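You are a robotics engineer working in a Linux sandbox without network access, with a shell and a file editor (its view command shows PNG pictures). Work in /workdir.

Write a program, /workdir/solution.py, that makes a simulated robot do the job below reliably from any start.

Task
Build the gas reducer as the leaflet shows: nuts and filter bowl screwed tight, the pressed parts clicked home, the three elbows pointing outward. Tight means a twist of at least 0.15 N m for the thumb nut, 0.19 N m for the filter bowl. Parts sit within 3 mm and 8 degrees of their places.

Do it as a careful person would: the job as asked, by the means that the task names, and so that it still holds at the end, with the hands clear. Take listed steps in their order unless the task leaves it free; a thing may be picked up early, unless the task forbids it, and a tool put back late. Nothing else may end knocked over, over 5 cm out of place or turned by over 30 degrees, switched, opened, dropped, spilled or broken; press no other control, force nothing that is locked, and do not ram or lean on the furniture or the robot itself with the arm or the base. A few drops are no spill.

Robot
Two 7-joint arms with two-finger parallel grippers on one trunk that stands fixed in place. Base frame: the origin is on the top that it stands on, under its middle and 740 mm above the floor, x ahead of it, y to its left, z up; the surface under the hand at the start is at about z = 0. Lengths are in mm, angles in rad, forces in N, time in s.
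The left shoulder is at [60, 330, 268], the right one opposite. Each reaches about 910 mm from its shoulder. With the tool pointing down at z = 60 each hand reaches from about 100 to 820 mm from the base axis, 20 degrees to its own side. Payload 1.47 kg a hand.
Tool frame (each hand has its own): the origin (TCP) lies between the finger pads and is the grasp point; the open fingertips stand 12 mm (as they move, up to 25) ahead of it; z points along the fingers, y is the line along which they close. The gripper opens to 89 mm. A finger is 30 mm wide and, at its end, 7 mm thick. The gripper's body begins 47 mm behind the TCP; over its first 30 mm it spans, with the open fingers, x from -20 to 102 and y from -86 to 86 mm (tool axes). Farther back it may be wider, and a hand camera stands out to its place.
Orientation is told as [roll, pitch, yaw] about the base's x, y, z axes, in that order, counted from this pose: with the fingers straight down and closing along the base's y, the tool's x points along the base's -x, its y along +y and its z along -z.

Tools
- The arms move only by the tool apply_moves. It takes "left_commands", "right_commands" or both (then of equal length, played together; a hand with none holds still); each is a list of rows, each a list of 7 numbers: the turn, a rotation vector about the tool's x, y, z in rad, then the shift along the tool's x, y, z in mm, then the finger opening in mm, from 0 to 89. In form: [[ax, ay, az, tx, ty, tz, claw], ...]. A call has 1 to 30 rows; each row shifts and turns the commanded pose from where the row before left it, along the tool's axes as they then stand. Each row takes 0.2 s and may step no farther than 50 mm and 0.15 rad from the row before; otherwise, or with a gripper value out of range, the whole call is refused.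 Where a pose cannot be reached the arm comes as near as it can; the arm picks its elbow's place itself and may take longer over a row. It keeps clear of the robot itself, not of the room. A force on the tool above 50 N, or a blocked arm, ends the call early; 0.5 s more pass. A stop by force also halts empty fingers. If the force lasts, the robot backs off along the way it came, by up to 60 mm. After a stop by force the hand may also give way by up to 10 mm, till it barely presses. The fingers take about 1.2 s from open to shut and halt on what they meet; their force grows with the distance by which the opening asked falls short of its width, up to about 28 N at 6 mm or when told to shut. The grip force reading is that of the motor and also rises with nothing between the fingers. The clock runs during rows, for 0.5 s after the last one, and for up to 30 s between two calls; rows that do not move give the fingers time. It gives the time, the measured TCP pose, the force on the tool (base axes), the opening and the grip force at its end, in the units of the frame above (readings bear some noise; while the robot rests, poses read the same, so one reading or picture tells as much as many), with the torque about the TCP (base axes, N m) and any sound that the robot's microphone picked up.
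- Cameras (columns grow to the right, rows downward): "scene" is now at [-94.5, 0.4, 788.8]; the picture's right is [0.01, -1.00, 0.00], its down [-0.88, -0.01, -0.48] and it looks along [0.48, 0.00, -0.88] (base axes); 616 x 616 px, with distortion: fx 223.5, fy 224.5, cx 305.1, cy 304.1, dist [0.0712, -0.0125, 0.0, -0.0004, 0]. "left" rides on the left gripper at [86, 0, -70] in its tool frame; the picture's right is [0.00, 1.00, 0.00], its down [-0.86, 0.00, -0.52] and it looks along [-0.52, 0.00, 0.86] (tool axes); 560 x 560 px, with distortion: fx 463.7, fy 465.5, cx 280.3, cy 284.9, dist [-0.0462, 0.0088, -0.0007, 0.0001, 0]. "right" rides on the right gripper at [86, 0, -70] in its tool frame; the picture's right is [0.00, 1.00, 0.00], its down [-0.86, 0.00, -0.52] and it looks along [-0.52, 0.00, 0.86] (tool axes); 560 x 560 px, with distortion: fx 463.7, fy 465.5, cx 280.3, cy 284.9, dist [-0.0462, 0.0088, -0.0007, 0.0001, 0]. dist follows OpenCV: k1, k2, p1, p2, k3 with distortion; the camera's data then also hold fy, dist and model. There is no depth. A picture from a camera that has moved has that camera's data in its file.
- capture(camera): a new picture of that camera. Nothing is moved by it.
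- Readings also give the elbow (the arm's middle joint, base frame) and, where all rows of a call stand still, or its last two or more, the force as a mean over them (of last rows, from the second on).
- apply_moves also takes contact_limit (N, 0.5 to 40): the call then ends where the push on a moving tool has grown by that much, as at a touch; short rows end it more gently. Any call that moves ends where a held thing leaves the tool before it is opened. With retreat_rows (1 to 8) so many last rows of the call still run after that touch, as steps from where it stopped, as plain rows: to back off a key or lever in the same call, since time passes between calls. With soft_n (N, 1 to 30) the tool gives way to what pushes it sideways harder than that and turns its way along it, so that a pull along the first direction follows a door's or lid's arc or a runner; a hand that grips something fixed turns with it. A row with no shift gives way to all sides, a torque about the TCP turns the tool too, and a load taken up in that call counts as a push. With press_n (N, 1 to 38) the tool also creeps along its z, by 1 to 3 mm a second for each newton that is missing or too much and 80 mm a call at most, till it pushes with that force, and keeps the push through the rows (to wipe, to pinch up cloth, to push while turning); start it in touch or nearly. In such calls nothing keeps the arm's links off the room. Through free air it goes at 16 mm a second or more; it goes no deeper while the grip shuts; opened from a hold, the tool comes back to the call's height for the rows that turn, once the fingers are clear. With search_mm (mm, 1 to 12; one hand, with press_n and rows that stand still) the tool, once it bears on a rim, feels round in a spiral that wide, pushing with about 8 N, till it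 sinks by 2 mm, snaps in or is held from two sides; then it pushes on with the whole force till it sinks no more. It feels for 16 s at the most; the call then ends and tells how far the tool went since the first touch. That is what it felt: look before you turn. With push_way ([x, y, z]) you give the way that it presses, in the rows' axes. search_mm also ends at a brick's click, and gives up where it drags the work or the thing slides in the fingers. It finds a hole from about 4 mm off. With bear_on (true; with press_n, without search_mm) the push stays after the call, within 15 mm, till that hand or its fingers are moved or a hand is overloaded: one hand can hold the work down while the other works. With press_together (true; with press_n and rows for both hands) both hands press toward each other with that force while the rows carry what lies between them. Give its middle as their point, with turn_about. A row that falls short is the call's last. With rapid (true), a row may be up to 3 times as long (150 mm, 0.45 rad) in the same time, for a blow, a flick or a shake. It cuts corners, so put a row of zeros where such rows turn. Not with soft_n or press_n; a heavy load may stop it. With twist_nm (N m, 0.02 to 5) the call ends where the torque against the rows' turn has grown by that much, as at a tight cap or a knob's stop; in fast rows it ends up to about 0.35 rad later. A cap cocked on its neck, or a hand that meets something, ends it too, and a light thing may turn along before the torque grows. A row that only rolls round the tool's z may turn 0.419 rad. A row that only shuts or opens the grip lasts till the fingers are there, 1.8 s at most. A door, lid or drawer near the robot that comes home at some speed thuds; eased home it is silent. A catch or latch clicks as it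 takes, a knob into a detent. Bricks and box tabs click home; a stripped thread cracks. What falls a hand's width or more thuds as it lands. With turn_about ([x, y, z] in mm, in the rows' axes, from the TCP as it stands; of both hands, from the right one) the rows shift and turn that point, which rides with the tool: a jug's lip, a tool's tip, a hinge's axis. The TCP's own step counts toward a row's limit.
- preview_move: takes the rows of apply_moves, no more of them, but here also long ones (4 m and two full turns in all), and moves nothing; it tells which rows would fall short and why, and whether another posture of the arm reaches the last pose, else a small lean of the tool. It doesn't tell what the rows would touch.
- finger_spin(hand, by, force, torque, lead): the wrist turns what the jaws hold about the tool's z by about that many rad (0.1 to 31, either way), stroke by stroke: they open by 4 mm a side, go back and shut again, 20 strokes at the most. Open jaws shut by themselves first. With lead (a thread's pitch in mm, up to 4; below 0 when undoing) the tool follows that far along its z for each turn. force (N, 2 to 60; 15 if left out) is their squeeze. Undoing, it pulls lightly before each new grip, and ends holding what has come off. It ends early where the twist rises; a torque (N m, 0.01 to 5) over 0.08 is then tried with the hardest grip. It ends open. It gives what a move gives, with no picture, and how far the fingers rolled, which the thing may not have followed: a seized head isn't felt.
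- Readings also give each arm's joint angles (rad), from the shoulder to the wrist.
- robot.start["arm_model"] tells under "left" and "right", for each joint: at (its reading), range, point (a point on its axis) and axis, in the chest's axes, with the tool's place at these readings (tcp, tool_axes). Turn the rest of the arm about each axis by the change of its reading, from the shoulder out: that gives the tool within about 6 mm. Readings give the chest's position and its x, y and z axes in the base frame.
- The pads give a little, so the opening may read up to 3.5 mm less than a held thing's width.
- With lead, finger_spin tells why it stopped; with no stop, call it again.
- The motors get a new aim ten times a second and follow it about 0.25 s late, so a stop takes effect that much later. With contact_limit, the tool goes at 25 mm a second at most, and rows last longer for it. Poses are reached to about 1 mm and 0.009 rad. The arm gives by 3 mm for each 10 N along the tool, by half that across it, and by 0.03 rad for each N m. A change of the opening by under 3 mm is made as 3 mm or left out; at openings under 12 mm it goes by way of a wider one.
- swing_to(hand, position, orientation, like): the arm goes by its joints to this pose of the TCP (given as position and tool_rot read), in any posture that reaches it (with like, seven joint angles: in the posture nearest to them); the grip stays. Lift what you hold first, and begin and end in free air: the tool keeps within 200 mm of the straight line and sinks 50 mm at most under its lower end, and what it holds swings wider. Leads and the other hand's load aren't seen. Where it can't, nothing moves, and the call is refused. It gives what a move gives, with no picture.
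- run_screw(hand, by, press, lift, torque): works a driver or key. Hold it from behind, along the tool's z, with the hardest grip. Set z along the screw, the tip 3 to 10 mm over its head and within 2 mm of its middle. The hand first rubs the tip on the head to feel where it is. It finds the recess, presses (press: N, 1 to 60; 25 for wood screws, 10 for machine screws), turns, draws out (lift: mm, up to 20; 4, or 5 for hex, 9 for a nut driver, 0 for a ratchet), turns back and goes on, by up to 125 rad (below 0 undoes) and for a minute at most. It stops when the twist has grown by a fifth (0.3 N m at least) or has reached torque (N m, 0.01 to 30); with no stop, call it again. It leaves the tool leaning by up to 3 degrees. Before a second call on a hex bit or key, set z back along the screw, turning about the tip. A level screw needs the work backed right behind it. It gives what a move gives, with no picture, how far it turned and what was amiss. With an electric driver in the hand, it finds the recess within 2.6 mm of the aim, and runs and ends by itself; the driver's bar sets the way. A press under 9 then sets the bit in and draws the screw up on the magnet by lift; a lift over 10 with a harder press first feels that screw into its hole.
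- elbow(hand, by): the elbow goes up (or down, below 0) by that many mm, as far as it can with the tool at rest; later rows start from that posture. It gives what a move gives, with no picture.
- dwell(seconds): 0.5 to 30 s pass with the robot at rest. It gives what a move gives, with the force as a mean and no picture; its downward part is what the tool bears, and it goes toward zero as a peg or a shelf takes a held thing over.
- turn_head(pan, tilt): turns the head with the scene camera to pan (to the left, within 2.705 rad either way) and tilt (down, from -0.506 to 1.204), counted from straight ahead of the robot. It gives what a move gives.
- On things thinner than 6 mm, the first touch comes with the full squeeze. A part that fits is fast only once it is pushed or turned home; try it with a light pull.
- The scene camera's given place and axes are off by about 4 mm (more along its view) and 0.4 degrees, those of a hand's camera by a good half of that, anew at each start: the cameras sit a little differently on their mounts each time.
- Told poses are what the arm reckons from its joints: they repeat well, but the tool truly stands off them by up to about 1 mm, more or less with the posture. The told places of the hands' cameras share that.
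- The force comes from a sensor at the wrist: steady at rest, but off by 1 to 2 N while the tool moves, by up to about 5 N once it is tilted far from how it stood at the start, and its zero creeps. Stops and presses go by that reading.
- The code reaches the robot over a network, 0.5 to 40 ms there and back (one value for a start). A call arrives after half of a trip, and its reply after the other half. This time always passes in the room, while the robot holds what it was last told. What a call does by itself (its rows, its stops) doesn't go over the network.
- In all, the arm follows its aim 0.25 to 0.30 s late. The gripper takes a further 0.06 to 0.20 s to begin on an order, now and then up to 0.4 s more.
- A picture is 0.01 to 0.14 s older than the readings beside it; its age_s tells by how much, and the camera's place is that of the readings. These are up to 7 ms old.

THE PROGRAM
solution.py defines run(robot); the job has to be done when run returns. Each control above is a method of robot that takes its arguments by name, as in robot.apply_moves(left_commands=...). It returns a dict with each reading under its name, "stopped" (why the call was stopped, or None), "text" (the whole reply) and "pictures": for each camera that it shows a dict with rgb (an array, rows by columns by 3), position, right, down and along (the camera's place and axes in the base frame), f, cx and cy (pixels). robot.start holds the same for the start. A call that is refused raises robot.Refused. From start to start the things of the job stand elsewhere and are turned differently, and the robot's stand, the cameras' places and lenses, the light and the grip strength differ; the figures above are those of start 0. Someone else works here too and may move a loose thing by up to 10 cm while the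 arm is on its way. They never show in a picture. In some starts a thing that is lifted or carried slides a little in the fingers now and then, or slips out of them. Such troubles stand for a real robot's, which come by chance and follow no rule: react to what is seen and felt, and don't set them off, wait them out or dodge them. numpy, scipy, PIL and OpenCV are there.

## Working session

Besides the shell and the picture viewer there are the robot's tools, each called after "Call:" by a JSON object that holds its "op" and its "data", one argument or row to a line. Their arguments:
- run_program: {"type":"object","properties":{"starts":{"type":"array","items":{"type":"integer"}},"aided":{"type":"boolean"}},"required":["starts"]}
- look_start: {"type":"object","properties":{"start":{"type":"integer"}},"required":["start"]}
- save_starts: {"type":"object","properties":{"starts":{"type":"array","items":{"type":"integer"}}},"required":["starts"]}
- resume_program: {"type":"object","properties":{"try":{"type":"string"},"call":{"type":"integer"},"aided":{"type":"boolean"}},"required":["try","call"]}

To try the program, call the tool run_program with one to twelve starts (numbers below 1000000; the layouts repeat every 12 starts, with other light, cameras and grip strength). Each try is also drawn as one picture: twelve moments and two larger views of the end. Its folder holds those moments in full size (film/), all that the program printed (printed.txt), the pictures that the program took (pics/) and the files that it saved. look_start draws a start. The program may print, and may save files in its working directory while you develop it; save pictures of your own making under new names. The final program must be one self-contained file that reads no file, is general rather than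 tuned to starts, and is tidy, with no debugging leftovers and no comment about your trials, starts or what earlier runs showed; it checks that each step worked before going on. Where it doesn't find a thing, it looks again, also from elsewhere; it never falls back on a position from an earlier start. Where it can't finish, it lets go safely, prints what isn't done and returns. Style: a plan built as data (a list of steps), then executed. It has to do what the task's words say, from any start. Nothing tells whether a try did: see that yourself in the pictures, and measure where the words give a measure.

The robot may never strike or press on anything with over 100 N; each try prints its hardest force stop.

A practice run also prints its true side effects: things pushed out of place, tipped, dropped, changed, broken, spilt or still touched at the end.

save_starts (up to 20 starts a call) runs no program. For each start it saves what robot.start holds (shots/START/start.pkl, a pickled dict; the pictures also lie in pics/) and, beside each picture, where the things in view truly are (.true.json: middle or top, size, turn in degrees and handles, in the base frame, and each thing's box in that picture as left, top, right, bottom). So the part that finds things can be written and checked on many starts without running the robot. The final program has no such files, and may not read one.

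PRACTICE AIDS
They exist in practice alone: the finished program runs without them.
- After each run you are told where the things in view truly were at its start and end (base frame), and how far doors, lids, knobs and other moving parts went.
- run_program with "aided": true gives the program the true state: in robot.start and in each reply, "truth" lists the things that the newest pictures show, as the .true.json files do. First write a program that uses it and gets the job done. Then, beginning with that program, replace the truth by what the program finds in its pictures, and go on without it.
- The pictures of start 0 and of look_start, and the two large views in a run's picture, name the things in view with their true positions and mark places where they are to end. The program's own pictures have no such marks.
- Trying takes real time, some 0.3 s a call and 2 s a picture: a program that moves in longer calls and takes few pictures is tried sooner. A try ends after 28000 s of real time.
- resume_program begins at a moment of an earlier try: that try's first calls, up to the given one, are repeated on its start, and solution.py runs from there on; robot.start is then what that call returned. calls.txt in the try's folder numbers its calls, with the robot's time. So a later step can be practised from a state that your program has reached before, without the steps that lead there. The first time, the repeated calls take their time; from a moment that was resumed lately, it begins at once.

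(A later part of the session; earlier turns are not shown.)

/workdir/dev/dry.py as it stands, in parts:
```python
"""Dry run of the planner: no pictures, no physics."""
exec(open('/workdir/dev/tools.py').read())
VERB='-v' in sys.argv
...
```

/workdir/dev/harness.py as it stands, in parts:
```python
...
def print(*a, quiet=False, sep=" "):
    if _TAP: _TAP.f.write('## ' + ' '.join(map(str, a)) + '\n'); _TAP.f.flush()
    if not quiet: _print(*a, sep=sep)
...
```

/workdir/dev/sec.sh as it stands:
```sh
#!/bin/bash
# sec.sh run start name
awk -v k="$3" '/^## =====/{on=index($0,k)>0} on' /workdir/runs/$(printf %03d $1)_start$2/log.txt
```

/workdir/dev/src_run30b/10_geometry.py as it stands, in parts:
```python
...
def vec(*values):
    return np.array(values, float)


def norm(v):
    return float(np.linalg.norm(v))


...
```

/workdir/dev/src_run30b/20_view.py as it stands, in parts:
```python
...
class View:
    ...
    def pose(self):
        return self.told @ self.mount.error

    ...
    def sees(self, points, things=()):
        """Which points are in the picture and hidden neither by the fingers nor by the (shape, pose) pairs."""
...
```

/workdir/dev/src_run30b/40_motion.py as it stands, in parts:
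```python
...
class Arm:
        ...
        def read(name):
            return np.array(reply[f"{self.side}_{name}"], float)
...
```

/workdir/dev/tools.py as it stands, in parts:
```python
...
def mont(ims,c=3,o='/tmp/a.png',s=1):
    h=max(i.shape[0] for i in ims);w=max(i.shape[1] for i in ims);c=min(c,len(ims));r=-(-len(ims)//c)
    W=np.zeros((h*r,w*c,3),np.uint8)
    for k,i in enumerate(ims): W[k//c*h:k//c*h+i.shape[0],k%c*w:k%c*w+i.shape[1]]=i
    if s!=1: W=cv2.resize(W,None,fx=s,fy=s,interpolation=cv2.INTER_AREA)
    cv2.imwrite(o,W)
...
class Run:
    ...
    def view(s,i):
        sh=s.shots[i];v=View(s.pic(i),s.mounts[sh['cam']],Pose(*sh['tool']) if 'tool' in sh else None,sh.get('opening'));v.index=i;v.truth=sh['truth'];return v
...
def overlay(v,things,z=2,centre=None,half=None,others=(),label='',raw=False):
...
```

Call:
{"op": "run_program", "data": {
  "starts": [0,1,2,3,4,5,6,7,8,9],
  "aided": true
}}

```text
start 0: the program ran to its end; ended at 2808 s after 1414 calls; force stops 0; side effects: none; picture: runs/031_start0/film.png
truly, at the start (base frame, mm): valve lever middle [279.0, 156.0, 4.0], turned 0.0 degrees; diaphragm middle [293.0, 343.0, 11.0], turned -23.0 degrees; main spring middle [122.0, 28.0, 15.0], turned 141.0 degrees; spring seat middle [405.0, 202.0, 7.0], turned 21.0 degrees; reducer cover middle [482.0, 302.0, 27.0], turned 124.0 degrees; filter element middle [466.0, -63.0, 13.0], turned -42.0 degrees; ring magnet middle [277.0, 230.0, 5.0], turned -80.0 degrees; thumb nut middle [482.0, -165.0, 7.0], turned -111.0 degrees; thumb nut middle [194.0, -399.0, 7.0], turned 75.0 degrees; thumb nut middle [147.0, -79.0, 7.0], turned -150.0 degrees; thumb nut middle [363.0, -329.0, 7.0], turned 129.0 degrees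; adjuster cap middle [427.0, -161.0, 7.0], turned -120.0 degrees; filter bowl middle [202.0, 18.0, 19.0], turned 166.0 degrees; water elbow middle [475.0, -340.0, 9.0], turned 113.0 degrees; water elbow middle [378.0, -392.0, 9.0], turned 137.0 degrees; gas elbow middle [402.0, -248.0, 8.0], turned 23.0 degrees
truly, at the end (base frame, mm): reducer cover middle [345.0, -1.0, 86.0], turned 180.0 degrees; thumb nut middle [194.0, -399.0, 7.0], turned 75.0 degrees; thumb nut middle [147.0, -79.0, 7.0], turned -150.0 degrees; thumb nut middle [363.0, -329.0, 7.0], turned 129.0 degrees; adjuster cap middle [345.0, -1.0, 111.0], turned -81.0 degrees; filter bowl middle [345.0, 88.0, 57.0], turned 2.0 degrees; water elbow middle [367.0, -90.0, 49.0], turned -90.0 degrees; water elbow middle [323.0, -90.0, 49.0], turned -89.0 degrees; gas elbow middle [263.0, 0.0, 49.0], turned -93.0 degrees; temperature sensor middle [417.0, -17.0, 50.0], turned -119.0 degrees; inlet bung middle [417.0, 18.0, 45.0], turned -72.0 degrees
INJECT spring seat bring 0 7 [ 44. 100. 134.]
spring seat: slip
INJECT cover pick 4 4 [137. 302. 110.]
cover: slip
INJECT thumb nut bring 6 7 [ 40.  39. 119.]
thumb nut: slip over its place
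thumb nut: the thumb nut does not show in its place
thumb nut: the thumb nut cannot be reached from above
thumb nut: the thumb nut cannot be reached from above
thumb nut: the thumb nut cannot be reached from above
thumb nut: the thumb nut cannot be reached from above
thumb nut: the thumb nut cannot be reached from above
FAILED thumb nut
thumb nut: the thumb nut cannot be reached from above
thumb nut: the thumb nut cannot be reached from above
thumb nut: the thumb nut cannot be reached from above
thumb nut: the thumb nut cannot be reached from above
thumb nut: the thumb nut cannot be reached from above
thumb nut: the thumb nut cannot be reached from above
FAILED thumb nut
thumb nut: the thumb nut cannot be reached from above
thumb nut: the thumb nut cannot be reached from above
thumb nut: the thumb nut cannot be reached from above
thumb nut: the thumb nut cannot be reached from above
thumb nut: the thumb nut cannot be reached from above
thumb nut: the thumb nut cannot be reached from above
FAILED thumb nut
thumb nut: the thumb nut cannot be reached from above
thumb nut: the thumb nut cannot be reached from above
thumb nut: the thumb nut cannot be reached from above
thumb nut: the thumb nut cannot be reached from above
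thumb nut: the thumb nut cannot be reached from above
thumb nut: the thumb nut cannot be reached from above
FAILED thumb nut
INJECT adjuster cap bring 0 7 [ 59. -94. 155.]
adjuster cap: slip
INJECT ring magnet bring 0 5 [-12. 124. 118.]
ring magnet: slip over its place
ring magnet: the ring magnet does not show in its place
INJECT gas elbow bring 17 34 [ -7. -96. 165.]
gas elbow: slip
INJECT water elbow bring 6 42 [ 129. -234.  202.]
water elbow: slip
INJECT water elbow bring 14 25 [  31. -157.  146.]
water elbow: slip
failed: ['thumb nut', 'thumb nut', 'thumb nut', 'thumb nut']
real 3291s, in calls 2460s, pictures 317

start 1: the program ran to its end; ended at 2419 s after 1223 calls; force stops 0; side effects: none; picture: runs/031_start1/film.png
truly, at the start (base frame, mm): valve pin middle [366.0, 371.0, 7.0], turned -64.0 degrees; valve lever middle [242.0, 648.0, 4.0], turned 41.0 degrees; diaphragm middle [392.0, 482.0, 11.0], turned 158.0 degrees; main spring middle [348.0, 571.0, 15.0], turned 10.0 degrees; spring seat middle [472.0, 268.0, 7.0], turned -164.0 degrees; reducer cover middle [257.0, 421.0, 27.0], turned -173.0 degrees; filter element middle [467.0, 200.0, 13.0], turned -158.0 degrees; ring magnet middle [469.0, 312.0, 5.0], turned -173.0 degrees; thumb nut middle [463.0, 42.0, 7.0], turned -22.0 degrees; thumb nut middle [478.0, -144.0, 7.0], turned -14.0 degrees; thumb nut middle [368.0, -21.0, 7.0], turned -154.0 degrees; adjuster cap middle [347.0, -214.0, 7.0], turned -1.0 degrees; filter bowl middle [446.0, 382.0, 19.0], turned 83.0 degrees; water elbow middle [153.0, 38.0, 9.0], turned 75.0 degrees; water elbow middle [359.0, -173.0, 9.0], turned -71.0 degrees; gas elbow middle [174.0, -197.0, 8.0], turned -6.0 degrees
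truly, at the end (base frame, mm): reducer cover middle [345.0, 199.0, 86.0], turned 180.0 degrees; thumb nut middle [89.0, 20.0, 7.0], turned -168.0 degrees; thumb nut middle [478.0, -144.0, 7.0], turned -14.0 degrees; thumb nut middle [368.0, -21.0, 7.0], turned -154.0 degrees; adjuster cap middle [345.0, 199.0, 111.0], turned 29.0 degrees; filter bowl middle [345.0, 288.0, 57.0], turned 37.0 degrees; water elbow middle [367.0, 110.0, 49.0], turned -91.0 degrees; water elbow middle [323.0, 110.0, 49.0], turned -92.0 degrees; gas elbow middle [263.0, 200.0, 49.0], turned -89.0 degrees; temperature sensor middle [417.0, 183.0, 50.0], turned -137.0 degrees; inlet bung middle [417.0, 219.0, 44.0], turned -146.0 degrees
INJECT inlet bung bring 2 36 [-125.   -3.  145.]
inlet bung: slip
INJECT main spring bring 4 10 [ 33.  64. 122.]
main spring: slip
INJECT spring seat bring 3 5 [  1.   0. 134.]
spring seat: slip over its place
INJECT cover pick 4 4 [-85. 225. 113.]
cover: slip
INJECT thumb nut bring 6 7 [ 39.  39. 117.]
thumb nut: slip over its place
thumb nut: the thumb nut does not show in its place
thumb nut: the thumb nut cannot be reached from above
thumb nut: the thumb nut cannot be reached from above
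thumb nut: the thumb nut cannot be reached from above
thumb nut: the thumb nut cannot be reached from above
thumb nut: the thumb nut cannot be reached from above
FAILED thumb nut
thumb nut: the thumb nut cannot be reached from above
thumb nut: the thumb nut cannot be reached from above
thumb nut: the thumb nut cannot be reached from above
thumb nut: the thumb nut cannot be reached from above
thumb nut: the thumb nut cannot be reached from above
thumb nut: the thumb nut cannot be reached from above
FAILED thumb nut
thumb nut: the thumb nut cannot be reached from above
thumb nut: the thumb nut cannot be reached from above
thumb nut: the thumb nut cannot be reached from above
thumb nut: the thumb nut cannot be reached from above
thumb nut: the thumb nut cannot be reached from above
thumb nut: the thumb nut cannot be reached from above
FAILED thumb nut
thumb nut: the thumb nut cannot be reached from above
thumb nut: the thumb nut cannot be reached from above
thumb nut: the thumb nut cannot be reached from above
thumb nut: the thumb nut cannot be reached from above
thumb nut: the thumb nut cannot be reached from above
thumb nut: the thumb nut cannot be reached from above
FAILED thumb nut
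failed: ['thumb nut', 'thumb nut', 'thumb nut', 'thumb nut']
real 2834s, in calls 2140s, pictures 272

start 2: the program ran to its end; ended at 2499 s after 1006 calls; force stops 0; side effects: none; picture: runs/031_start2/film.png
truly, at the start (base frame, mm): valve pin middle [371.0, 149.0, 7.0], turned -117.0 degrees; valve lever middle [233.0, 196.0, 4.0], turned 89.0 degrees; diaphragm middle [113.0, 215.0, 11.0], turned 148.0 degrees; main spring middle [262.0, 451.0, 15.0], turned -22.0 degrees; spring seat middle [402.0, 219.0, 7.0], turned 108.0 degrees; reducer cover middle [286.0, 334.0, 27.0], turned -92.0 degrees; filter element middle [210.0, 132.0, 13.0], turned -57.0 degrees; ring magnet middle [197.0, 32.0, 5.0], turned 129.0 degrees; thumb nut middle [127.0, 45.0, 7.0], turned 8.0 degrees; thumb nut middle [188.0, -105.0, 7.0], turned -28.0 degrees; thumb nut middle [469.0, -87.0, 7.0], turned 152.0 degrees; thumb nut middle [106.0, -61.0, 7.0], turned 163.0 degrees; adjuster cap middle [460.0, 181.0, 7.0], turned 158.0 degrees; filter bowl middle [520.0, 277.0, 19.0], turned 161.0 degrees; water elbow middle [486.0, -331.0, 9.0], turned -69.0 degrees; water elbow middle [437.0, -148.0, 9.0], turned -151.0 degrees
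truly, at the end (base frame, mm): reducer cover middle [346.0, 0.0, 86.0], turned -90.0 degrees; thumb nut middle [306.0, 39.0, 73.0], turned -69.0 degrees; thumb nut middle [306.0, -39.0, 73.0], turned -14.0 degrees; thumb nut middle [384.0, 39.0, 73.0], turned 134.0 degrees; thumb nut middle [384.0, -39.0, 73.0], turned -94.0 degrees; adjuster cap middle [346.0, 0.0, 111.0], turned 143.0 degrees; filter bowl middle [345.0, 88.0, 57.0], turned -30.0 degrees; water elbow middle [367.0, -90.0, 49.0], turned -88.0 degrees; water elbow middle [323.0, -90.0, 49.0], turned -88.0 degrees; gas elbow middle [263.0, 0.0, 49.0], turned -89.0 degrees; temperature sensor middle [417.0, -17.0, 50.0], turned -142.0 degrees; inlet bung middle [417.0, 18.0, 45.0], turned -73.0 degrees
INJECT thumb nut pick 2 4 [-156. -105.   94.]
thumb nut: slip
INJECT thumb nut bring 0 5 [-77.  31. 113.]
thumb nut: slip over its place
thumb nut: the thumb nut does not show in its place
INJECT thumb nut bring 8 12 [ 40. -39. 118.]
thumb nut: slip over its place
thumb nut: the thumb nut does not show in its place
INJECT filter element bring 0 4 [ -0.  87. 126.]
filter element: slip over its place
filter element: the filter element does not show in its place
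INJECT filter bowl bring 5 16 [118. 265.  92.]
filter bowl: slip
INJECT water elbow bring 4 11 [115. 161.  93.]
water elbow: slip
water elbow: the water elbow is no longer where it was
failed: []
real 3047s, in calls 2673s, pictures 202

start 3: the program ran to its end; ended at 4159 s after 1880 calls; force stops 0; side effects: none; picture: runs/031_start3/film.png
truly, at the start (base frame, mm): valve pin middle [387.0, 286.0, 7.0], turned -27.0 degrees; valve lever middle [175.0, 300.0, 4.0], turned 175.0 degrees; diaphragm middle [220.0, 470.0, 11.0], turned 126.0 degrees; main spring middle [466.0, 154.0, 15.0], turned 151.0 degrees; spring seat middle [337.0, 313.0, 7.0], turned -76.0 degrees; reducer cover middle [358.0, 522.0, 27.0], turned -62.0 degrees; filter element middle [368.0, 387.0, 13.0], turned 39.0 degrees; ring magnet middle [435.0, 313.0, 5.0], turned -144.0 degrees; thumb nut middle [363.0, -229.0, 7.0], turned -166.0 degrees; thumb nut middle [368.0, -79.0, 7.0], turned 166.0 degrees; thumb nut middle [347.0, -312.0, 7.0], turned 166.0 degrees; thumb nut middle [372.0, -130.0, 7.0], turned -100.0 degrees; adjuster cap middle [477.0, 51.0, 7.0], turned 84.0 degrees; filter bowl middle [472.0, 421.0, 19.0], turned 179.0 degrees; water elbow middle [147.0, -139.0, 9.0], turned -121.0 degrees; water elbow middle [439.0, -77.0, 9.0], turned -119.0 degrees
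truly, at the end (base frame, mm): reducer cover middle [345.0, 100.0, 86.0], turned -90.0 degrees; thumb nut middle [306.0, 61.0, 73.0], turned -177.0 degrees; thumb nut middle [384.0, 139.0, 73.0], turned 163.0 degrees; thumb nut middle [306.0, 139.0, 73.0], turned 147.0 degrees; thumb nut middle [384.0, 61.0, 73.0], turned 25.0 degrees; adjuster cap middle [345.0, 100.0, 111.0], turned 116.0 degrees; filter bowl middle [345.0, 188.0, 57.0], turned -38.0 degrees; water elbow middle [323.0, 10.0, 49.0], turned -89.0 degrees; water elbow middle [367.0, 10.0, 49.0], turned -91.0 degrees; gas elbow middle [263.0, 100.0, 49.0], turned -91.0 degrees; temperature sensor middle [417.0, 83.0, 50.0], turned 172.0 degrees; inlet bung middle [416.0, 119.0, 45.0], turned 23.0 degrees
INJECT inlet bung bring 11 15 [ 128. -339.   90.]
inlet bung: slip
INJECT temperature sensor bring 27 30 [ 83. -36. 110.]
temperature sensor: slip over its place
temperature sensor: the temperature sensor does not show in its place
INJECT valve pin bring 0 9 [ 38. 114. 152.]
valve pin: slip
valve pin: the valve pin does not go in
INJECT valve lever pick 2 5 [-109.  196.   95.]
valve lever: slip
INJECT diaphragm bring 6 17 [ 22. 187. 161.]
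diaphragm: slip
INJECT spring seat bring 6 7 [ -0.  -0. 133.]
spring seat: slip over its place
INJECT thumb nut pick 4 4 [  24. -180.   94.]
thumb nut: slip
thumb nut: the thumb nut slipped out of the fingers
INJECT thumb nut bring 5 6 [-39. -39. 117.]
thumb nut: slip over its place
thumb nut: the thumb nut does not show in its place
thumb nut: the thumb nut cannot be reached from above
thumb nut: the thumb nut cannot be reached from above
thumb nut: the thumb nut does not show in its place
thumb nut: the thumb nut slipped out of the fingers
INJECT filter element bring 1 7 [ 46. 143. 127.]
filter element: slip
INJECT ring magnet bring 4 5 [  0.  88. 119.]
ring magnet: slip over its place
ring magnet: the ring magnet does not show in its place
INJECT filter bowl bring 1 18 [124. 257. 136.]
filter bowl: slip
filter bowl: the filter bowl slipped out of the fingers
gas elbow: the gas elbow slipped out of the fingers
gas elbow: the gas elbow slipped out of the fingers over its place
gas elbow: the gas elbow does not show in its place
INJECT water elbow bring 7 18 [  56. -117.  143.]
water elbow: slip
failed: []
real 4734s, in calls 3890s, pictures 412

start 4: the program ran to its end; ended at 4558 s after 2268 calls; force stops 1, the hardest at 50 N; side effects: none; picture: runs/031_start4/film.png
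truly, at the start (base frame, mm): valve pin middle [431.0, 526.0, 7.0], turned 172.0 degrees; valve lever middle [262.0, 381.0, 4.0], turned 83.0 degrees; diaphragm middle [254.0, 494.0, 11.0], turned 110.0 degrees; main spring middle [195.0, 83.0, 15.0], turned 133.0 degrees; spring seat middle [164.0, 558.0, 7.0], turned 165.0 degrees; reducer cover middle [341.0, 652.0, 27.0], turned 143.0 degrees; ring magnet middle [437.0, 438.0, 5.0], turned -14.0 degrees; thumb nut middle [373.0, -151.0, 7.0], turned 161.0 degrees; thumb nut middle [191.0, -210.0, 7.0], turned 102.0 degrees; thumb nut middle [370.0, 32.0, 7.0], turned -48.0 degrees; thumb nut middle [457.0, 120.0, 7.0], turned 31.0 degrees; adjuster cap middle [442.0, -44.0, 7.0], turned -32.0 degrees; filter bowl middle [370.0, 413.0, 19.0], turned -35.0 degrees; water elbow middle [180.0, -27.0, 9.0], turned 83.0 degrees; water elbow middle [229.0, 168.0, 9.0], turned -84.0 degrees; gas elbow middle [165.0, 216.0, 8.0], turned 9.0 degrees
truly, at the end (base frame, mm): reducer cover middle [344.0, 201.0, 86.0], turned 90.0 degrees; ring magnet middle [437.0, 438.0, 5.0], turned -14.0 degrees; thumb nut middle [373.0, -151.0, 7.0], turned 161.0 degrees; thumb nut middle [191.0, -210.0, 7.0], turned 102.0 degrees; thumb nut middle [370.0, 32.0, 7.0], turned -48.0 degrees; adjuster cap middle [344.0, 201.0, 111.0], turned 0.0 degrees; filter bowl middle [345.0, 288.0, 57.0], turned 36.0 degrees; water elbow middle [323.0, 110.0, 49.0], turned -90.0 degrees; water elbow middle [367.0, 110.0, 49.0], turned -88.0 degrees; gas elbow middle [263.0, 200.0, 49.0], turned -90.0 degrees; temperature sensor middle [417.0, 183.0, 50.0], turned -155.0 degrees; inlet bung middle [417.0, 219.0, 44.0], turned 94.0 degrees
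spring: slip
INJECT spring seat bring 6 12 [ 12.  79. 130.]
spring seat: slip
spring seat: the spring seat is no longer where it was
INJECT cover bring 4 15 [ 75. 226. 157.]
cover: slip
INJECT thumb nut bring 10 14 [ 39.  38. 118.]
thumb nut: slip over its place
thumb nut: the thumb nut does not show in its place
thumb nut: the thumb nut cannot be reached from above
thumb nut: the thumb nut cannot be reached from above
thumb nut: the thumb nut cannot be reached from above
thumb nut: the thumb nut cannot be reached from above
thumb nut: the thumb nut cannot be reached from above
FAILED thumb nut
thumb nut: the thumb nut cannot be reached from above
thumb nut: the thumb nut cannot be reached from above
thumb nut: the thumb nut cannot be reached from above
thumb nut: the thumb nut cannot be reached from above
thumb nut: the thumb nut cannot be reached from above
thumb nut: the thumb nut cannot be reached from above
FAILED thumb nut
thumb nut: the thumb nut cannot be reached from above
thumb nut: the thumb nut cannot be reached from above
thumb nut: the thumb nut cannot be reached from above
thumb nut: the thumb nut cannot be reached from above
thumb nut: the thumb nut cannot be reached from above
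thumb nut: the thumb nut cannot be reached from above
FAILED thumb nut
thumb nut: the thumb nut cannot be reached from above
thumb nut: the thumb nut cannot be reached from above
thumb nut: the thumb nut cannot be reached from above
thumb nut: the thumb nut cannot be reached from above
thumb nut: the thumb nut cannot be reached from above
thumb nut: the thumb nut cannot be reached from above
FAILED thumb nut
INJECT adjuster cap bring 7 9 [ -0.   0. 155.]
adjuster cap: slip over its place
adjuster cap: the adjuster cap does not show in its place
INJECT filter element bring 7 8 [  5.  88. 129.]
filter element: slip over its place
filter element: the filter element does not show in its place
filter element: no filter element is to be seen
filter element: no filter element is to be seen
filter element: the filter element cannot be reached from above
filter element: no filter element is to be seen
filter element: the filter element cannot be reached from above
FAILED filter element
INJECT filter bowl bring 8 26 [ 53. 170. 134.]
filter bowl: slip
INJECT water elbow bring 4 29 [-119. -192.  144.]
water elbow: slip
water elbow: no water elbow is to be seen
failed: ['thumb nut', 'thumb nut', 'thumb nut', 'thumb nut', 'filter element']
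real 5049s, in calls 3731s, pictures 542

start 5: the program ran to its end; ended at 4226 s after 2064 calls; force stops 0; side effects: none; picture: runs/031_start5/film.png
truly, at the start (base frame, mm): valve pin middle [381.0, 525.0, 7.0], turned -158.0 degrees; valve lever middle [145.0, 152.0, 4.0], turned 97.0 degrees; diaphragm middle [225.0, 335.0, 11.0], turned -92.0 degrees; main spring middle [227.0, 487.0, 15.0], turned -41.0 degrees; reducer cover middle [356.0, 420.0, 27.0], turned 167.0 degrees; filter element middle [413.0, 290.0, 13.0], turned -147.0 degrees; ring magnet middle [294.0, 280.0, 5.0], turned -150.0 degrees; thumb nut middle [513.0, -201.0, 7.0], turned 16.0 degrees; thumb nut middle [185.0, 72.0, 7.0], turned -101.0 degrees; thumb nut middle [435.0, -71.0, 7.0], turned -61.0 degrees; thumb nut middle [357.0, -295.0, 7.0], turned 59.0 degrees; adjuster cap middle [145.0, -164.0, 7.0], turned -155.0 degrees; filter bowl middle [475.0, 425.0, 19.0], turned -13.0 degrees; water elbow middle [136.0, -42.0, 9.0], turned -56.0 degrees; water elbow middle [439.0, -185.0, 9.0], turned 108.0 degrees; gas elbow middle [367.0, -199.0, 8.0], turned 159.0 degrees
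truly, at the end (base frame, mm): diaphragm middle [346.0, 99.0, 65.0], turned -89.0 degrees; main spring middle [419.0, 159.0, 20.0], turned -86.0 degrees; reducer cover middle [409.0, 217.0, 35.0], turned -156.0 degrees; ring magnet middle [109.0, 266.0, 10.0], turned -23.0 degrees; thumb nut middle [513.0, -201.0, 7.0], turned 16.0 degrees; thumb nut middle [185.0, 72.0, 7.0], turned -101.0 degrees; thumb nut middle [435.0, -71.0, 7.0], turned -61.0 degrees; thumb nut middle [357.0, -295.0, 7.0], turned 59.0 degrees; adjuster cap middle [145.0, -164.0, 7.0], turned -155.0 degrees; filter bowl middle [345.0, 188.0, 57.0], turned -13.0 degrees; water elbow middle [367.0, 10.0, 49.0], turned -90.0 degrees; water elbow middle [323.0, 10.0, 49.0], turned -91.0 degrees; gas elbow middle [263.0, 100.0, 49.0], turned -91.0 degrees; temperature sensor middle [417.0, 83.0, 50.0], turned 26.0 degrees; inlet bung middle [417.0, 119.0, 44.0], turned -67.0 degrees
INJECT temperature sensor bring 5 8 [-178. -196.   92.]
temperature sensor: slip
INJECT main spring bring 9 13 [  5.   4. 132.]
main spring: slip over its place
main spring: the main spring does not show in its place
main spring: no main spring is to be seen
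main spring: no main spring is to be seen
main spring: no main spring is to be seen
main spring: no main spring is to be seen
main spring: no main spring is to be seen
FAILED main spring
INJECT cover bring 8 10 [ -1.  -0. 136.]
cover: slip over its place
cover: the cover does not show in its place
cover: no cover is to be seen
cover: no cover is to be seen
cover: no cover is to be seen
cover: no cover is to be seen
cover: no cover is to be seen
FAILED cover
INJECT filter element bring 1 4 [ -1.  88. 126.]
filter element: slip over its place
filter element: the filter element does not show in its place
INJECT ring magnet bring 2 4 [ -2.  86. 122.]
ring magnet: slip over its place
ring magnet: the ring magnet does not show in its place
ring magnet: the ring magnet is no longer where it was
ring magnet: the ring magnet is no longer where it was
ring magnet: the ring magnet cannot be reached from above
ring magnet: the ring magnet is no longer where it was
ring magnet: the ring magnet is no longer where it was
FAILED ring magnet
INJECT gas elbow bring 5 17 [ -25. -133.  157.]
gas elbow: slip
INJECT water elbow bring 12 21 [ 128. -406.   90.]
water elbow: slip
failed: ['main spring', 'cover', 'ring magnet']
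real 4717s, in calls 3465s, pictures 496

start 6: the program ran to its end; ended at 4677 s after 2119 calls; force stops 1, the hardest at 50 N; side effects: none; picture: runs/031_start6/film.png
truly, at the start (base frame, mm): valve lever middle [97.0, 220.0, 4.0], turned -69.0 degrees; diaphragm middle [142.0, 127.0, 11.0], turned 129.0 degrees; main spring middle [386.0, -187.0, 15.0], turned 12.0 degrees; spring seat middle [33.0, 189.0, 7.0], turned -140.0 degrees; reducer cover middle [328.0, 413.0, 27.0], turned -25.0 degrees; filter element middle [357.0, 218.0, 13.0], turned 23.0 degrees; ring magnet middle [522.0, 264.0, 5.0], turned -71.0 degrees; thumb nut middle [428.0, -229.0, 7.0], turned -84.0 degrees; thumb nut middle [521.0, -306.0, 7.0], turned 123.0 degrees; thumb nut middle [418.0, -286.0, 7.0], turned -175.0 degrees; thumb nut middle [134.0, -1.0, 7.0], turned -20.0 degrees; adjuster cap middle [519.0, -362.0, 7.0], turned -65.0 degrees; filter bowl middle [475.0, 117.0, 19.0], turned 113.0 degrees; water elbow middle [385.0, -364.0, 9.0], turned 23.0 degrees; water elbow middle [351.0, -292.0, 9.0], turned -139.0 degrees; temperature sensor middle [125.0, -89.0, 8.0], turned 155.0 degrees
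truly, at the end (base frame, mm): reducer cover middle [344.0, -1.0, 86.0], turned -90.0 degrees; filter element middle [387.0, 165.0, 11.0], turned -147.0 degrees; ring magnet middle [522.0, 264.0, 5.0], turned -71.0 degrees; thumb nut middle [306.0, -39.0, 73.0], turned -94.0 degrees; thumb nut middle [384.0, -39.0, 73.0], turned 101.0 degrees; thumb nut middle [306.0, 39.0, 73.0], turned -159.0 degrees; thumb nut middle [384.0, 39.0, 73.0], turned -124.0 degrees; adjuster cap middle [344.0, -1.0, 111.0], turned -20.0 degrees; filter bowl middle [345.0, 88.0, 57.0], turned 152.0 degrees; water elbow middle [323.0, -90.0, 49.0], turned -89.0 degrees; water elbow middle [367.0, -90.0, 49.0], turned -88.0 degrees; gas elbow middle [263.0, 0.0, 49.0], turned -91.0 degrees; temperature sensor middle [417.0, -17.0, 50.0], turned -21.0 degrees; inlet bung middle [417.0, 19.0, 44.0], turned -100.0 degrees
INJECT inlet bung pick 2 4 [ 125. -143.   95.]
inlet bung: slip
INJECT temperature sensor pick 2 4 [-208.  -73.   93.]
temperature sensor: slip
INJECT valve pin pick 4 4 [ -3. 261.  97.]
valve pin: slip
valve pin: the fingers did not close on the valve pin as they should
valve pin: the valve pin is no longer where it was
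valve pin: the fingers did not close on the valve pin as they should
valve pin: the valve pin is no longer where it was
valve pin: no grip was found for the valve pin
FAILED valve pin
INJECT diaphragm pick 4 4 [-204.  126.   97.]
diaphragm: slip
INJECT main spring bring 3 6 [  1.   0. 129.]
main spring: slip over its place
main spring: the main spring does not show in its place
INJECT spring seat bring 6 10 [  2.   0. 139.]
spring seat: slip over its place
spring seat: the spring seat does not show in its place
INJECT thumb nut bring 3 11 [-33.   9. 167.]
thumb nut: slip
INJECT thumb nut bring 1 11 [  -8. -134.  118.]
thumb nut: slip
thumb nut: the thumb nut does not go in
thumb nut: the right arm finds no way to its side
INJECT thumb nut bring 3 8 [ 64. -65. 114.]
thumb nut: slip over its place
thumb nut: the thumb nut does not show in its place
INJECT filter element bring 3 5 [ -1.  88. 127.]
filter element: slip over its place
filter element: the filter element does not show in its place
filter element: no filter element is to be seen
filter element: no filter element is to be seen
filter element: no filter element is to be seen
filter element: no filter element is to be seen
filter element: no filter element is to be seen
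FAILED filter element
INJECT gas elbow bring 2 31 [-141. -406.  312.]
gas elbow: slip
failed: ['valve pin', 'filter element']
real 5096s, in calls 4303s, pictures 453

start 7: the program ran to its end; ended at 3803 s after 1735 calls; force stops 0; side effects: none; picture: runs/031_start7/film.png
truly, at the start (base frame, mm): valve pin middle [376.0, 339.0, 7.0], turned 37.0 degrees; valve lever middle [355.0, 282.0, 4.0], turned 11.0 degrees; diaphragm middle [293.0, 415.0, 11.0], turned 30.0 degrees; main spring middle [424.0, 549.0, 15.0], turned 50.0 degrees; spring seat middle [427.0, 310.0, 7.0], turned 3.0 degrees; reducer cover middle [545.0, 422.0, 27.0], turned -178.0 degrees; filter element middle [200.0, 89.0, 13.0], turned 81.0 degrees; ring magnet middle [152.0, 301.0, 5.0], turned -90.0 degrees; thumb nut middle [401.0, -268.0, 7.0], turned -23.0 degrees; thumb nut middle [481.0, 32.0, 7.0], turned 161.0 degrees; thumb nut middle [387.0, -109.0, 7.0], turned -127.0 degrees; thumb nut middle [372.0, -372.0, 7.0], turned -156.0 degrees; adjuster cap middle [260.0, -280.0, 7.0], turned -161.0 degrees; filter bowl middle [218.0, 234.0, 19.0], turned 52.0 degrees; water elbow middle [426.0, -165.0, 9.0], turned 50.0 degrees; water elbow middle [521.0, -208.0, 9.0], turned 51.0 degrees
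truly, at the end (base frame, mm): reducer cover middle [346.0, 100.0, 86.0], turned 180.0 degrees; filter element middle [190.0, 139.0, 11.0], turned -13.0 degrees; ring magnet middle [152.0, 301.0, 5.0], turned -90.0 degrees; thumb nut middle [306.0, 139.0, 73.0], turned 97.0 degrees; thumb nut middle [384.0, 139.0, 73.0], turned 150.0 degrees; thumb nut middle [306.0, 61.0, 73.0], turned -140.0 degrees; thumb nut middle [384.0, 61.0, 73.0], turned -89.0 degrees; adjuster cap middle [346.0, 100.0, 111.0], turned -143.0 degrees; filter bowl middle [345.0, 188.0, 57.0], turned 82.0 degrees; water elbow middle [367.0, 10.0, 49.0], turned -91.0 degrees; water elbow middle [323.0, 10.0, 49.0], turned -90.0 degrees; gas elbow middle [263.0, 100.0, 49.0], turned -89.0 degrees; temperature sensor middle [417.0, 83.0, 50.0], turned -100.0 degrees; inlet bung middle [417.0, 119.0, 44.0], turned 33.0 degrees
INJECT temperature sensor bring 3 18 [  65. -283.  109.]
temperature sensor: slip
INJECT main spring bring 2 12 [109. 204. 116.]
main spring: slip
INJECT thumb nut bring 3 16 [  74. -205.  168.]
thumb nut: slip
INJECT thumb nut pick 4 4 [  28. -472.   94.]
thumb nut: slip
adjuster cap: the adjuster cap is no longer where it was
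INJECT adjuster cap pick 1 4 [-164. -362.   95.]
adjuster cap: slip
INJECT filter element bring 2 9 [-32.  72. 177.]
filter element: slip over its place
filter element: the filter element does not show in its place
filter element: no filter element is to be seen
filter element: no filter element is to be seen
filter element: no filter element is to be seen
filter element: no filter element is to be seen
filter element: no filter element is to be seen
FAILED filter element
INJECT filter bowl bring 4 19 [-117. -136.   99.]
filter bowl: slip
INJECT gas elbow bring 27 30 [-90. -17. 110.]
gas elbow: slip over its place
gas elbow: the gas elbow does not show in its place
INJECT water elbow bring 4 24 [  87. -221.  144.]
water elbow: slip
failed: ['filter element']
real 4260s, in calls 3630s, pictures 381

start 8: the program ran to its end; ended at 4460 s after 2016 calls; force stops 0; side effects: none; picture: runs/031_start8/film.png
truly, at the start (base frame, mm): valve pin middle [480.0, 212.0, 7.0], turned 0.0 degrees; spring seat middle [358.0, 420.0, 7.0], turned 88.0 degrees; reducer cover middle [418.0, 520.0, 27.0], turned -80.0 degrees; filter element middle [463.0, 291.0, 13.0], turned -76.0 degrees; ring magnet middle [399.0, 367.0, 5.0], turned -12.0 degrees; thumb nut middle [63.0, 164.0, 7.0], turned -51.0 degrees; thumb nut middle [361.0, -123.0, 7.0], turned -69.0 degrees; thumb nut middle [375.0, -78.0, 7.0], turned -91.0 degrees; thumb nut middle [360.0, 11.0, 7.0], turned 91.0 degrees; adjuster cap middle [408.0, -155.0, 7.0], turned 20.0 degrees; filter bowl middle [556.0, 485.0, 19.0], turned -88.0 degrees; water elbow middle [141.0, -77.0, 9.0], turned 87.0 degrees; water elbow middle [182.0, 198.0, 9.0], turned 174.0 degrees; gas elbow middle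 [482.0, -228.0, 8.0], turned -92.0 degrees; temperature sensor middle [125.0, 154.0, 8.0], turned 11.0 degrees; inlet bung middle [216.0, 124.0, 9.0], turned 121.0 degrees
truly, at the end (base frame, mm): reducer cover middle [345.0, 200.0, 86.0], turned -90.0 degrees; filter element middle [410.0, -41.0, 11.0], turned 135.0 degrees; ring magnet middle [450.0, 435.0, 5.0], turned 13.0 degrees; thumb nut middle [384.0, 161.0, 73.0], turned -102.0 degrees; thumb nut middle [361.0, -123.0, 7.0], turned -69.0 degrees; thumb nut middle [306.0, 239.0, 73.0], turned -95.0 degrees; thumb nut middle [384.0, 239.0, 73.0], turned 124.0 degrees; adjuster cap middle [345.0, 200.0, 111.0], turned 17.0 degrees; filter bowl middle [345.0, 288.0, 57.0], turned -11.0 degrees; water elbow middle [367.0, 110.0, 49.0], turned -88.0 degrees; water elbow middle [323.0, 110.0, 49.0], turned -91.0 degrees; gas elbow middle [263.0, 200.0, 49.0], turned -90.0 degrees; temperature sensor middle [417.0, 183.0, 50.0], turned -152.0 degrees; inlet bung middle [417.0, 219.0, 44.0], turned 97.0 degrees
INJECT inlet bung bring 17 32 [-93. -74. 142.]
inlet bung: slip
INJECT diaphragm bring 2 13 [-31. 192. 162.]
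diaphragm: slip
INJECT spring seat bring 0 7 [ 25. 108. 134.]
spring seat: slip
spring seat: the spring seat is no longer where it was
INJECT thumb nut bring 8 10 [ 39.  39. 117.]
thumb nut: slip over its place
thumb nut: the thumb nut does not show in its place
thumb nut: the thumb nut is no longer where it was
INJECT thumb nut pick 1 4 [-281.  -36.   99.]
thumb nut: slip
thumb nut: the thumb nut cannot be reached from above
thumb nut: the thumb nut cannot be reached from above
thumb nut: the thumb nut cannot be reached from above
thumb nut: the thumb nut cannot be reached from above
thumb nut: the thumb nut cannot be reached from above
FAILED thumb nut
thumb nut: the right arm was stopped: stopped in row 30 (left hand): the arm was blocked (arm near the other arm); the commanded pose is now the measured one
INJECT thumb nut bring 10 20 [ -68. -217.  144.]
thumb nut: slip
INJECT thumb nut bring 0 11 [-149.  -83.  168.]
thumb nut: slip
thumb nut: the fingers did not close on the thumb nut as they should
INJECT filter element bring 3 4 [  0.  87. 127.]
filter element: slip over its place
filter element: the filter element does not show in its place
filter element: no filter element is to be seen
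filter element: no filter element is to be seen
filter element: no filter element is to be seen
filter element: no filter element is to be seen
filter element: no filter element is to be seen
FAILED filter element
INJECT water elbow bring 0 17 [-194. -160.   90.]
water elbow: slip
water elbow: the water elbow slipped out of the fingers
failed: ['thumb nut', 'filter element']
real 4974s, in calls 3964s, pictures 434

start 9: the program ran to its end; ended at 3663 s after 1583 calls; force stops 0; side effects: none; picture: runs/031_start9/film.png
truly, at the start (base frame, mm): valve pin middle [344.0, 345.0, 7.0], turned 179.0 degrees; valve lever middle [387.0, 261.0, 4.0], turned -89.0 degrees; main spring middle [147.0, 108.0, 15.0], turned 16.0 degrees; spring seat middle [191.0, 257.0, 7.0], turned 176.0 degrees; reducer cover middle [450.0, 483.0, 27.0], turned 87.0 degrees; filter element middle [269.0, 301.0, 13.0], turned -74.0 degrees; ring magnet middle [211.0, 157.0, 5.0], turned 125.0 degrees; thumb nut middle [475.0, 98.0, 7.0], turned 177.0 degrees; thumb nut middle [511.0, -314.0, 7.0], turned -95.0 degrees; thumb nut middle [360.0, -109.0, 7.0], turned -96.0 degrees; thumb nut middle [28.0, -134.0, 7.0], turned 58.0 degrees; adjuster cap middle [149.0, 6.0, 7.0], turned 122.0 degrees; filter bowl middle [471.0, -2.0, 19.0], turned 146.0 degrees; water elbow middle [453.0, -87.0, 9.0], turned 10.0 degrees; water elbow middle [327.0, -24.0, 12.0], turned 80.0 degrees; gas elbow middle [193.0, -317.0, 8.0], turned 25.0 degrees
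truly, at the end (base frame, mm): reducer cover middle [345.0, 100.0, 86.0], turned 90.0 degrees; thumb nut middle [384.0, 139.0, 73.0], turned 78.0 degrees; thumb nut middle [376.0, -20.0, 9.0], turned -12.0 degrees; thumb nut middle [306.0, 61.0, 73.0], turned -143.0 degrees; thumb nut middle [306.0, 139.0, 73.0], turned -168.0 degrees; adjuster cap middle [345.0, 100.0, 111.0], turned 123.0 degrees; filter bowl middle [345.0, 188.0, 57.0], turned 126.0 degrees; water elbow middle [323.0, 10.0, 49.0], turned -89.0 degrees; water elbow middle [367.0, 10.0, 49.0], turned -88.0 degrees; gas elbow middle [263.0, 100.0, 49.0], turned -88.0 degrees; temperature sensor middle [417.0, 83.0, 50.0], turned -156.0 degrees; inlet bung middle [417.0, 119.0, 44.0], turned -159.0 degrees
INJECT valve pin bring 12 17 [  0.  12. 126.]
valve pin: slip over its place
INJECT valve lever bring 6 8 [ -0.  11. 101.]
valve lever: slip over its place
valve lever: the valve lever does not show in its place
valve lever: the valve lever cannot be reached from above
valve lever: the valve lever cannot be reached from above
valve lever: the valve lever cannot be reached from above
valve lever: the valve lever cannot be reached from above
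valve lever: the valve lever cannot be reached from above
FAILED valve lever
INJECT diaphragm pick 2 4 [-161.  363.  102.]
diaphragm: slip
INJECT main spring pick 4 4 [-198.    8.  101.]
main spring: slip
INJECT spring seat bring 3 6 [ -1.  -1. 139.]
spring seat: slip over its place
spring seat: the spring seat does not show in its place
INJECT thumb nut pick 1 4 [130.  -1.  94.]
thumb nut: slip
INJECT thumb nut bring 0 5 [-25. -71. 112.]
thumb nut: slip over its place
thumb nut: the thumb nut does not show in its place
INJECT thumb nut bring 16 24 [148. 243. 146.]
thumb nut: slip
thumb nut: no grip was found for the thumb nut
INJECT thumb nut bring 6 10 [ 39. -39. 116.]
thumb nut: slip over its place
thumb nut: the thumb nut does not show in its place
thumb nut: the part left the fingers on its way in over its place
thumb nut: the thumb nut does not show in its place
thumb nut: the thumb nut cannot be reached from above
thumb nut: the thumb nut cannot be reached from above
thumb nut: the thumb nut cannot be reached from above
thumb nut: the fingers met something over the thumb nut
FAILED thumb nut
INJECT filter element pick 3 4 [-76. 201. 100.]
filter element: slip
INJECT filter bowl bring 7 15 [-139.   -1.  204.]
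filter bowl: slip
failed: ['valve lever', 'thumb nut']
real 4390s, in calls 3433s, pictures 332
```

```bash
cd /workdir && dev/sec.sh 31 7 "filter element" | grep -E "^##|capture" | cut -c1-200 | sed -n 1,60p | grep -v "^## stand"
```

```text
## ===== filter element
738 tNone capture {'camera':'right'} -> #148 
## seen filter element[200.  89.]1
## move right yaw -1.31 tilt 0.0 open 37.8 to [346. 187.  39.] yaw -1.31 tries 1 price 2.3 effort 0.3 sprawl 0.2 0.53
742 tNone capture {'camera':'right'} -> #149 
## there [-0.7   0.29  0.  ] 0.78 0.64
745 tNone capture {'camera':'right'} -> #150 
## there [0.14 0.45 0.  ] 0.67 0.52
## between [199.72  89.03  12.84] up [ 0. -0.  1.] off [-0.59  0.71  0.37]
## width -1.8
## INJECT filter element bring 2 9 [-32.  72. 177.]
## filter element: slip over its place
752 tNone capture {'camera':'right'} -> #151 
## body [344.66 100.14   0.9 ] -0.0025 0.75 3175
## measure 1 [-2.29  0.52  2.02] [1.38 0.01] yaw -0.0 0.34 497
## body [344.67 100.15   0.93] -0.0024 0.76 3163
## measure 2 [ 0.6   3.64 -0.2 ] [-9.84 -0.79] yaw -0.2 0.41 925
## body [344.67 100.15   0.93] -0.0024 0.76 3163
## measure 3 [ 0.49  3.71 -0.17] [-9.57 -0.94] yaw -0.2 0.41 1403
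## filter element: the filter element does not show in its place
## ===== filter element
755 tNone capture {'camera':'right'} -> #152 
## seen filter bowl[218. 233.]-0 spring seat[190. 139.]1 ring magnet[153. 299.]1 gas elbow[ 150. -100.]0?
758 tNone capture {'camera':'right'} -> #153 
## seen filter bowl[219. 234.]-0? water elbow[ 423. -168.]0? spring seat[189. 138.]1
761 tNone capture {'camera':'right'} -> #154 
768 tNone capture {'camera':'left'} -> #155 
771 tNone capture {'camera':'left'} -> #156 
774 tNone capture {'camera':'left'} -> #157 
777 tNone capture {'camera':'left'} -> #158 
## seen filter bowl[219. 233.]-0 spring seat[189. 137.]1 ring magnet[153. 300.]1?
780 tNone capture {'camera':'left'} -> #159 
## seen gas elbow[ 156. -120.]0 water elbow[ 522. -209.]0 water elbow[ 425. -168.]0
785 tNone capture {'camera':'right'} -> #160 
## seen filter bowl[218. 233.]-0 valve lever[-33. 278.]1? spring seat[190. 137.]1 ring magnet[153. 300.]1
788 tNone capture {'camera':'right'} -> #161 
## seen gas elbow[ 156. -120.]0 water elbow[ 424. -169.]0?
793 tNone capture {'camera':'left'} -> #162 
## seen
796 tNone capture {'camera':'left'} -> #163 
## seen filter bowl[219. 234.]-0? ring magnet[153. 301.]1
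799 tNone capture {'camera':'left'} -> #164 
## seen filter bowl[219. 233.]-0? water elbow[ 425. -162.]0?
805 tNone capture {'camera':'right'} -> #165 
## seen water elbow[ 425. -168.]0 water elbow[ 522. -209.]0
808 tNone capture {'camera':'right'} -> #166 
## seen
811 tNone capture {'camera':'right'} -> #167 
## seen ring magnet[ 532. -212.]1? valve pin[ 438. -165.]-0?
814 tNone capture {'camera':'right'} -> #168 
## seen water elbow[ 522. -208.]0 ring magnet[ 431. -161.]1?
819 tNone capture {'camera':'left'} -> #169 
## seen
822 tNone capture {'camera':'left'} -> #170 
## seen
825 tNone capture {'camera':'left'} -> #171 
```

```bash
cd /workdir && cat > /tmp/t.py <<'EOF'
exec(open('/workdir/dev/tools.py').read())
ims=[]
for st,xy in ((7,(190,139,11)),(6,(387,165,11)),(8,(410,-41,11))):
    r=Run(31,st); c=[]
    for i,sh in enumerate(r.shots):
        if 'tool' in sh and any(t['name']=='filter element' and norm(np.subtract(t['centre'],xy))<4 for t in sh['truth'] or []):
            v=r.view(i)
            if v.sees(np.array([xy],float)+[[15,15,0],[-15,-15,0],[15,-15,0],[-15,15,0]]).all(): c.append((norm(v.pose.p-xy),i))
    c.sort(); print(st,[(round(a),b) for a,b in c[:8]])
    for d,i in c[:4]:
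        ims.append(overlay(r.view(i),[],4,vec(*xy),45,label=f'{st} {i} {d:.0f}'))
mont(ims,4)
EOF
python3 /tmp/t.py
```

```text
7 [(198, 323), (203, 324), (226, 352), (244, 351), (270, 319), (285, 151), (302, 334), (304, 378)]
6 [(167, 409), (203, 413), (206, 412), (218, 408), (269, 407), (347, 365), (347, 333), (352, 331)]
8 [(198, 219), (296, 316), (300, 310), (313, 242), (318, 248), (321, 375), (326, 284), (332, 350)]
```

View /tmp/a.png

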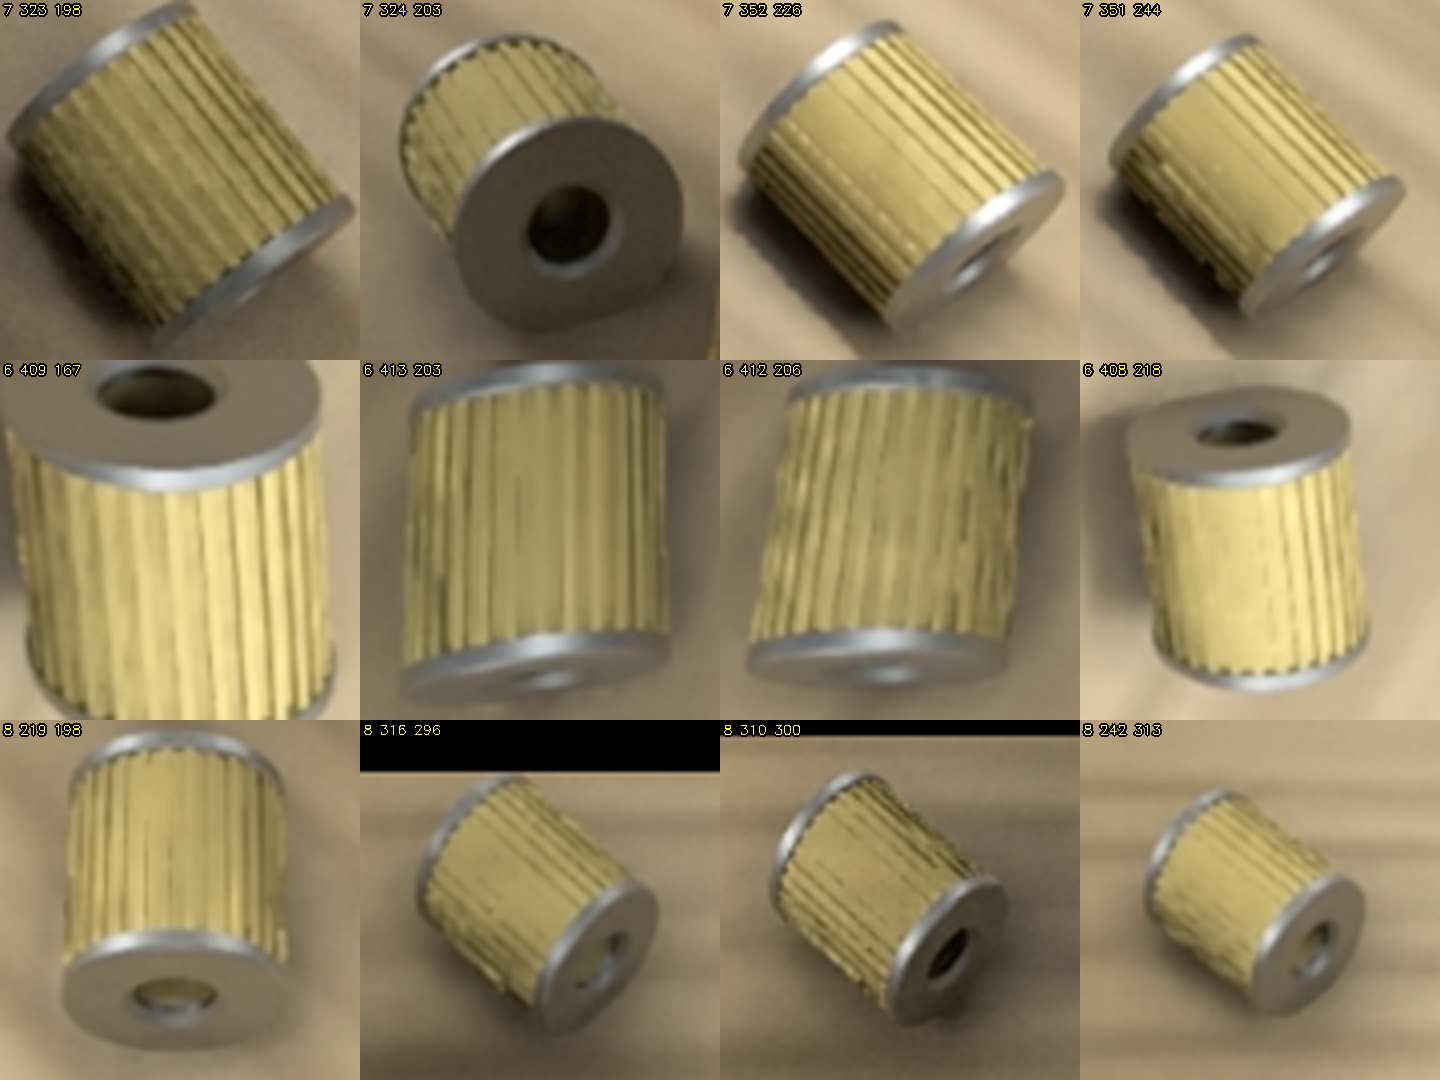

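```bash
cd /workdir && for s in 0 1 4; do dev/sec.sh 31 $s "thumb nut" | grep -E "^##|capture" | cut -c1-200 | awk '/INJECT/{on=1} on' | sed -n 1,36p | grep -vE "^## (stand|body|seen|no move)" | tr '\n' '|' | sed 's/tNone capture//g; s/{.camera.:.\(left\|right\).} -> //g'; echo; echo; done
```

```text
## INJECT thumb nut bring 6 7 [ 40.  39. 119.]|## thumb nut: slip over its place|429  #91 |## measure 1 [ 0.82  1.58 -0.91] [-0.02 -1.  ] yaw -0.0 0.28 526|432  #92 |## measure 2 [ 0.1   0.09 -2.53] [0.07 0.11] yaw -0.0 0.23 907|435  #93 |## measure 3 [ 0.2   0.08 -3.04] [ 0.05 -0.03] yaw -0.0 0.25 1281|## thumb nut: the thumb nut does not show in its place|## ===== thumb nut|438  #94 |441  #95 |448  #96 |451  #97 |454  #98 |459  #99 |## fallen [400.  16.  40.] [398.44  14.27  39.34] [-1.  0.  0.] 0.78 55 0.49|## thumb nut: the thumb nut cannot be reached from above|## ===== thumb nut|462  #100 |465  #101 |

## INJECT thumb nut bring 6 7 [ 39.  39. 117.]|## thumb nut: slip over its place|366  #78 |## measure 1 [ 1.54 -0.11 -0.64] [-0.95  0.72] yaw 0.0 0.26 531|369  #79 |## measure 2 [ 0.04  0.13 -1.93] [0.01 0.09] yaw 0.0 0.24 905|372  #80 |## measure 3 [ 0.03  0.12 -1.91] [-0.02  0.09] yaw -0.0 0.24 1279|## thumb nut: the thumb nut does not show in its place|## ===== thumb nut|375  #81 |378  #82 |381  #83 |384  #84 |389  #85 |392  #86 |## fallen [400. 220.  40.] [397.5  223.1   39.61] [-1.   -0.02 -0.03] 0.82 52 0.47|## thumb nut: the thumb nut cannot be reached from above|## ===== thumb nut|395  #87 |398  #88 |

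## INJECT thumb nut bring 10 14 [ 39.  38. 118.]|## thumb nut: slip over its place|490  #107 |## measure 1 [-0.12 -1.17 -0.73] [-0.92 -0.62] yaw 89.9 0.21 515|493  #108 |## measure 2 [-0.   -0.11 -2.17] [-0.04 -0.07] yaw 90.0 0.19 932|496  #109 |## measure 3 [-0.06 -0.07 -2.47] [-0.04 -0.09] yaw 90.0 0.22 1316|## thumb nut: the thumb nut does not show in its place|## ===== thumb nut|499  #110 |505  #111 |511  #112 |516  #113 |519  #114 |## fallen [404. 200.  40.] [402.32 197.29  39.59] [-1.   -0.01  0.01] 0.83 57 0.53|## thumb nut: the thumb nut cannot be reached from above|## ===== thumb nut|522  #115 |525  #116 |532  #117 |
```

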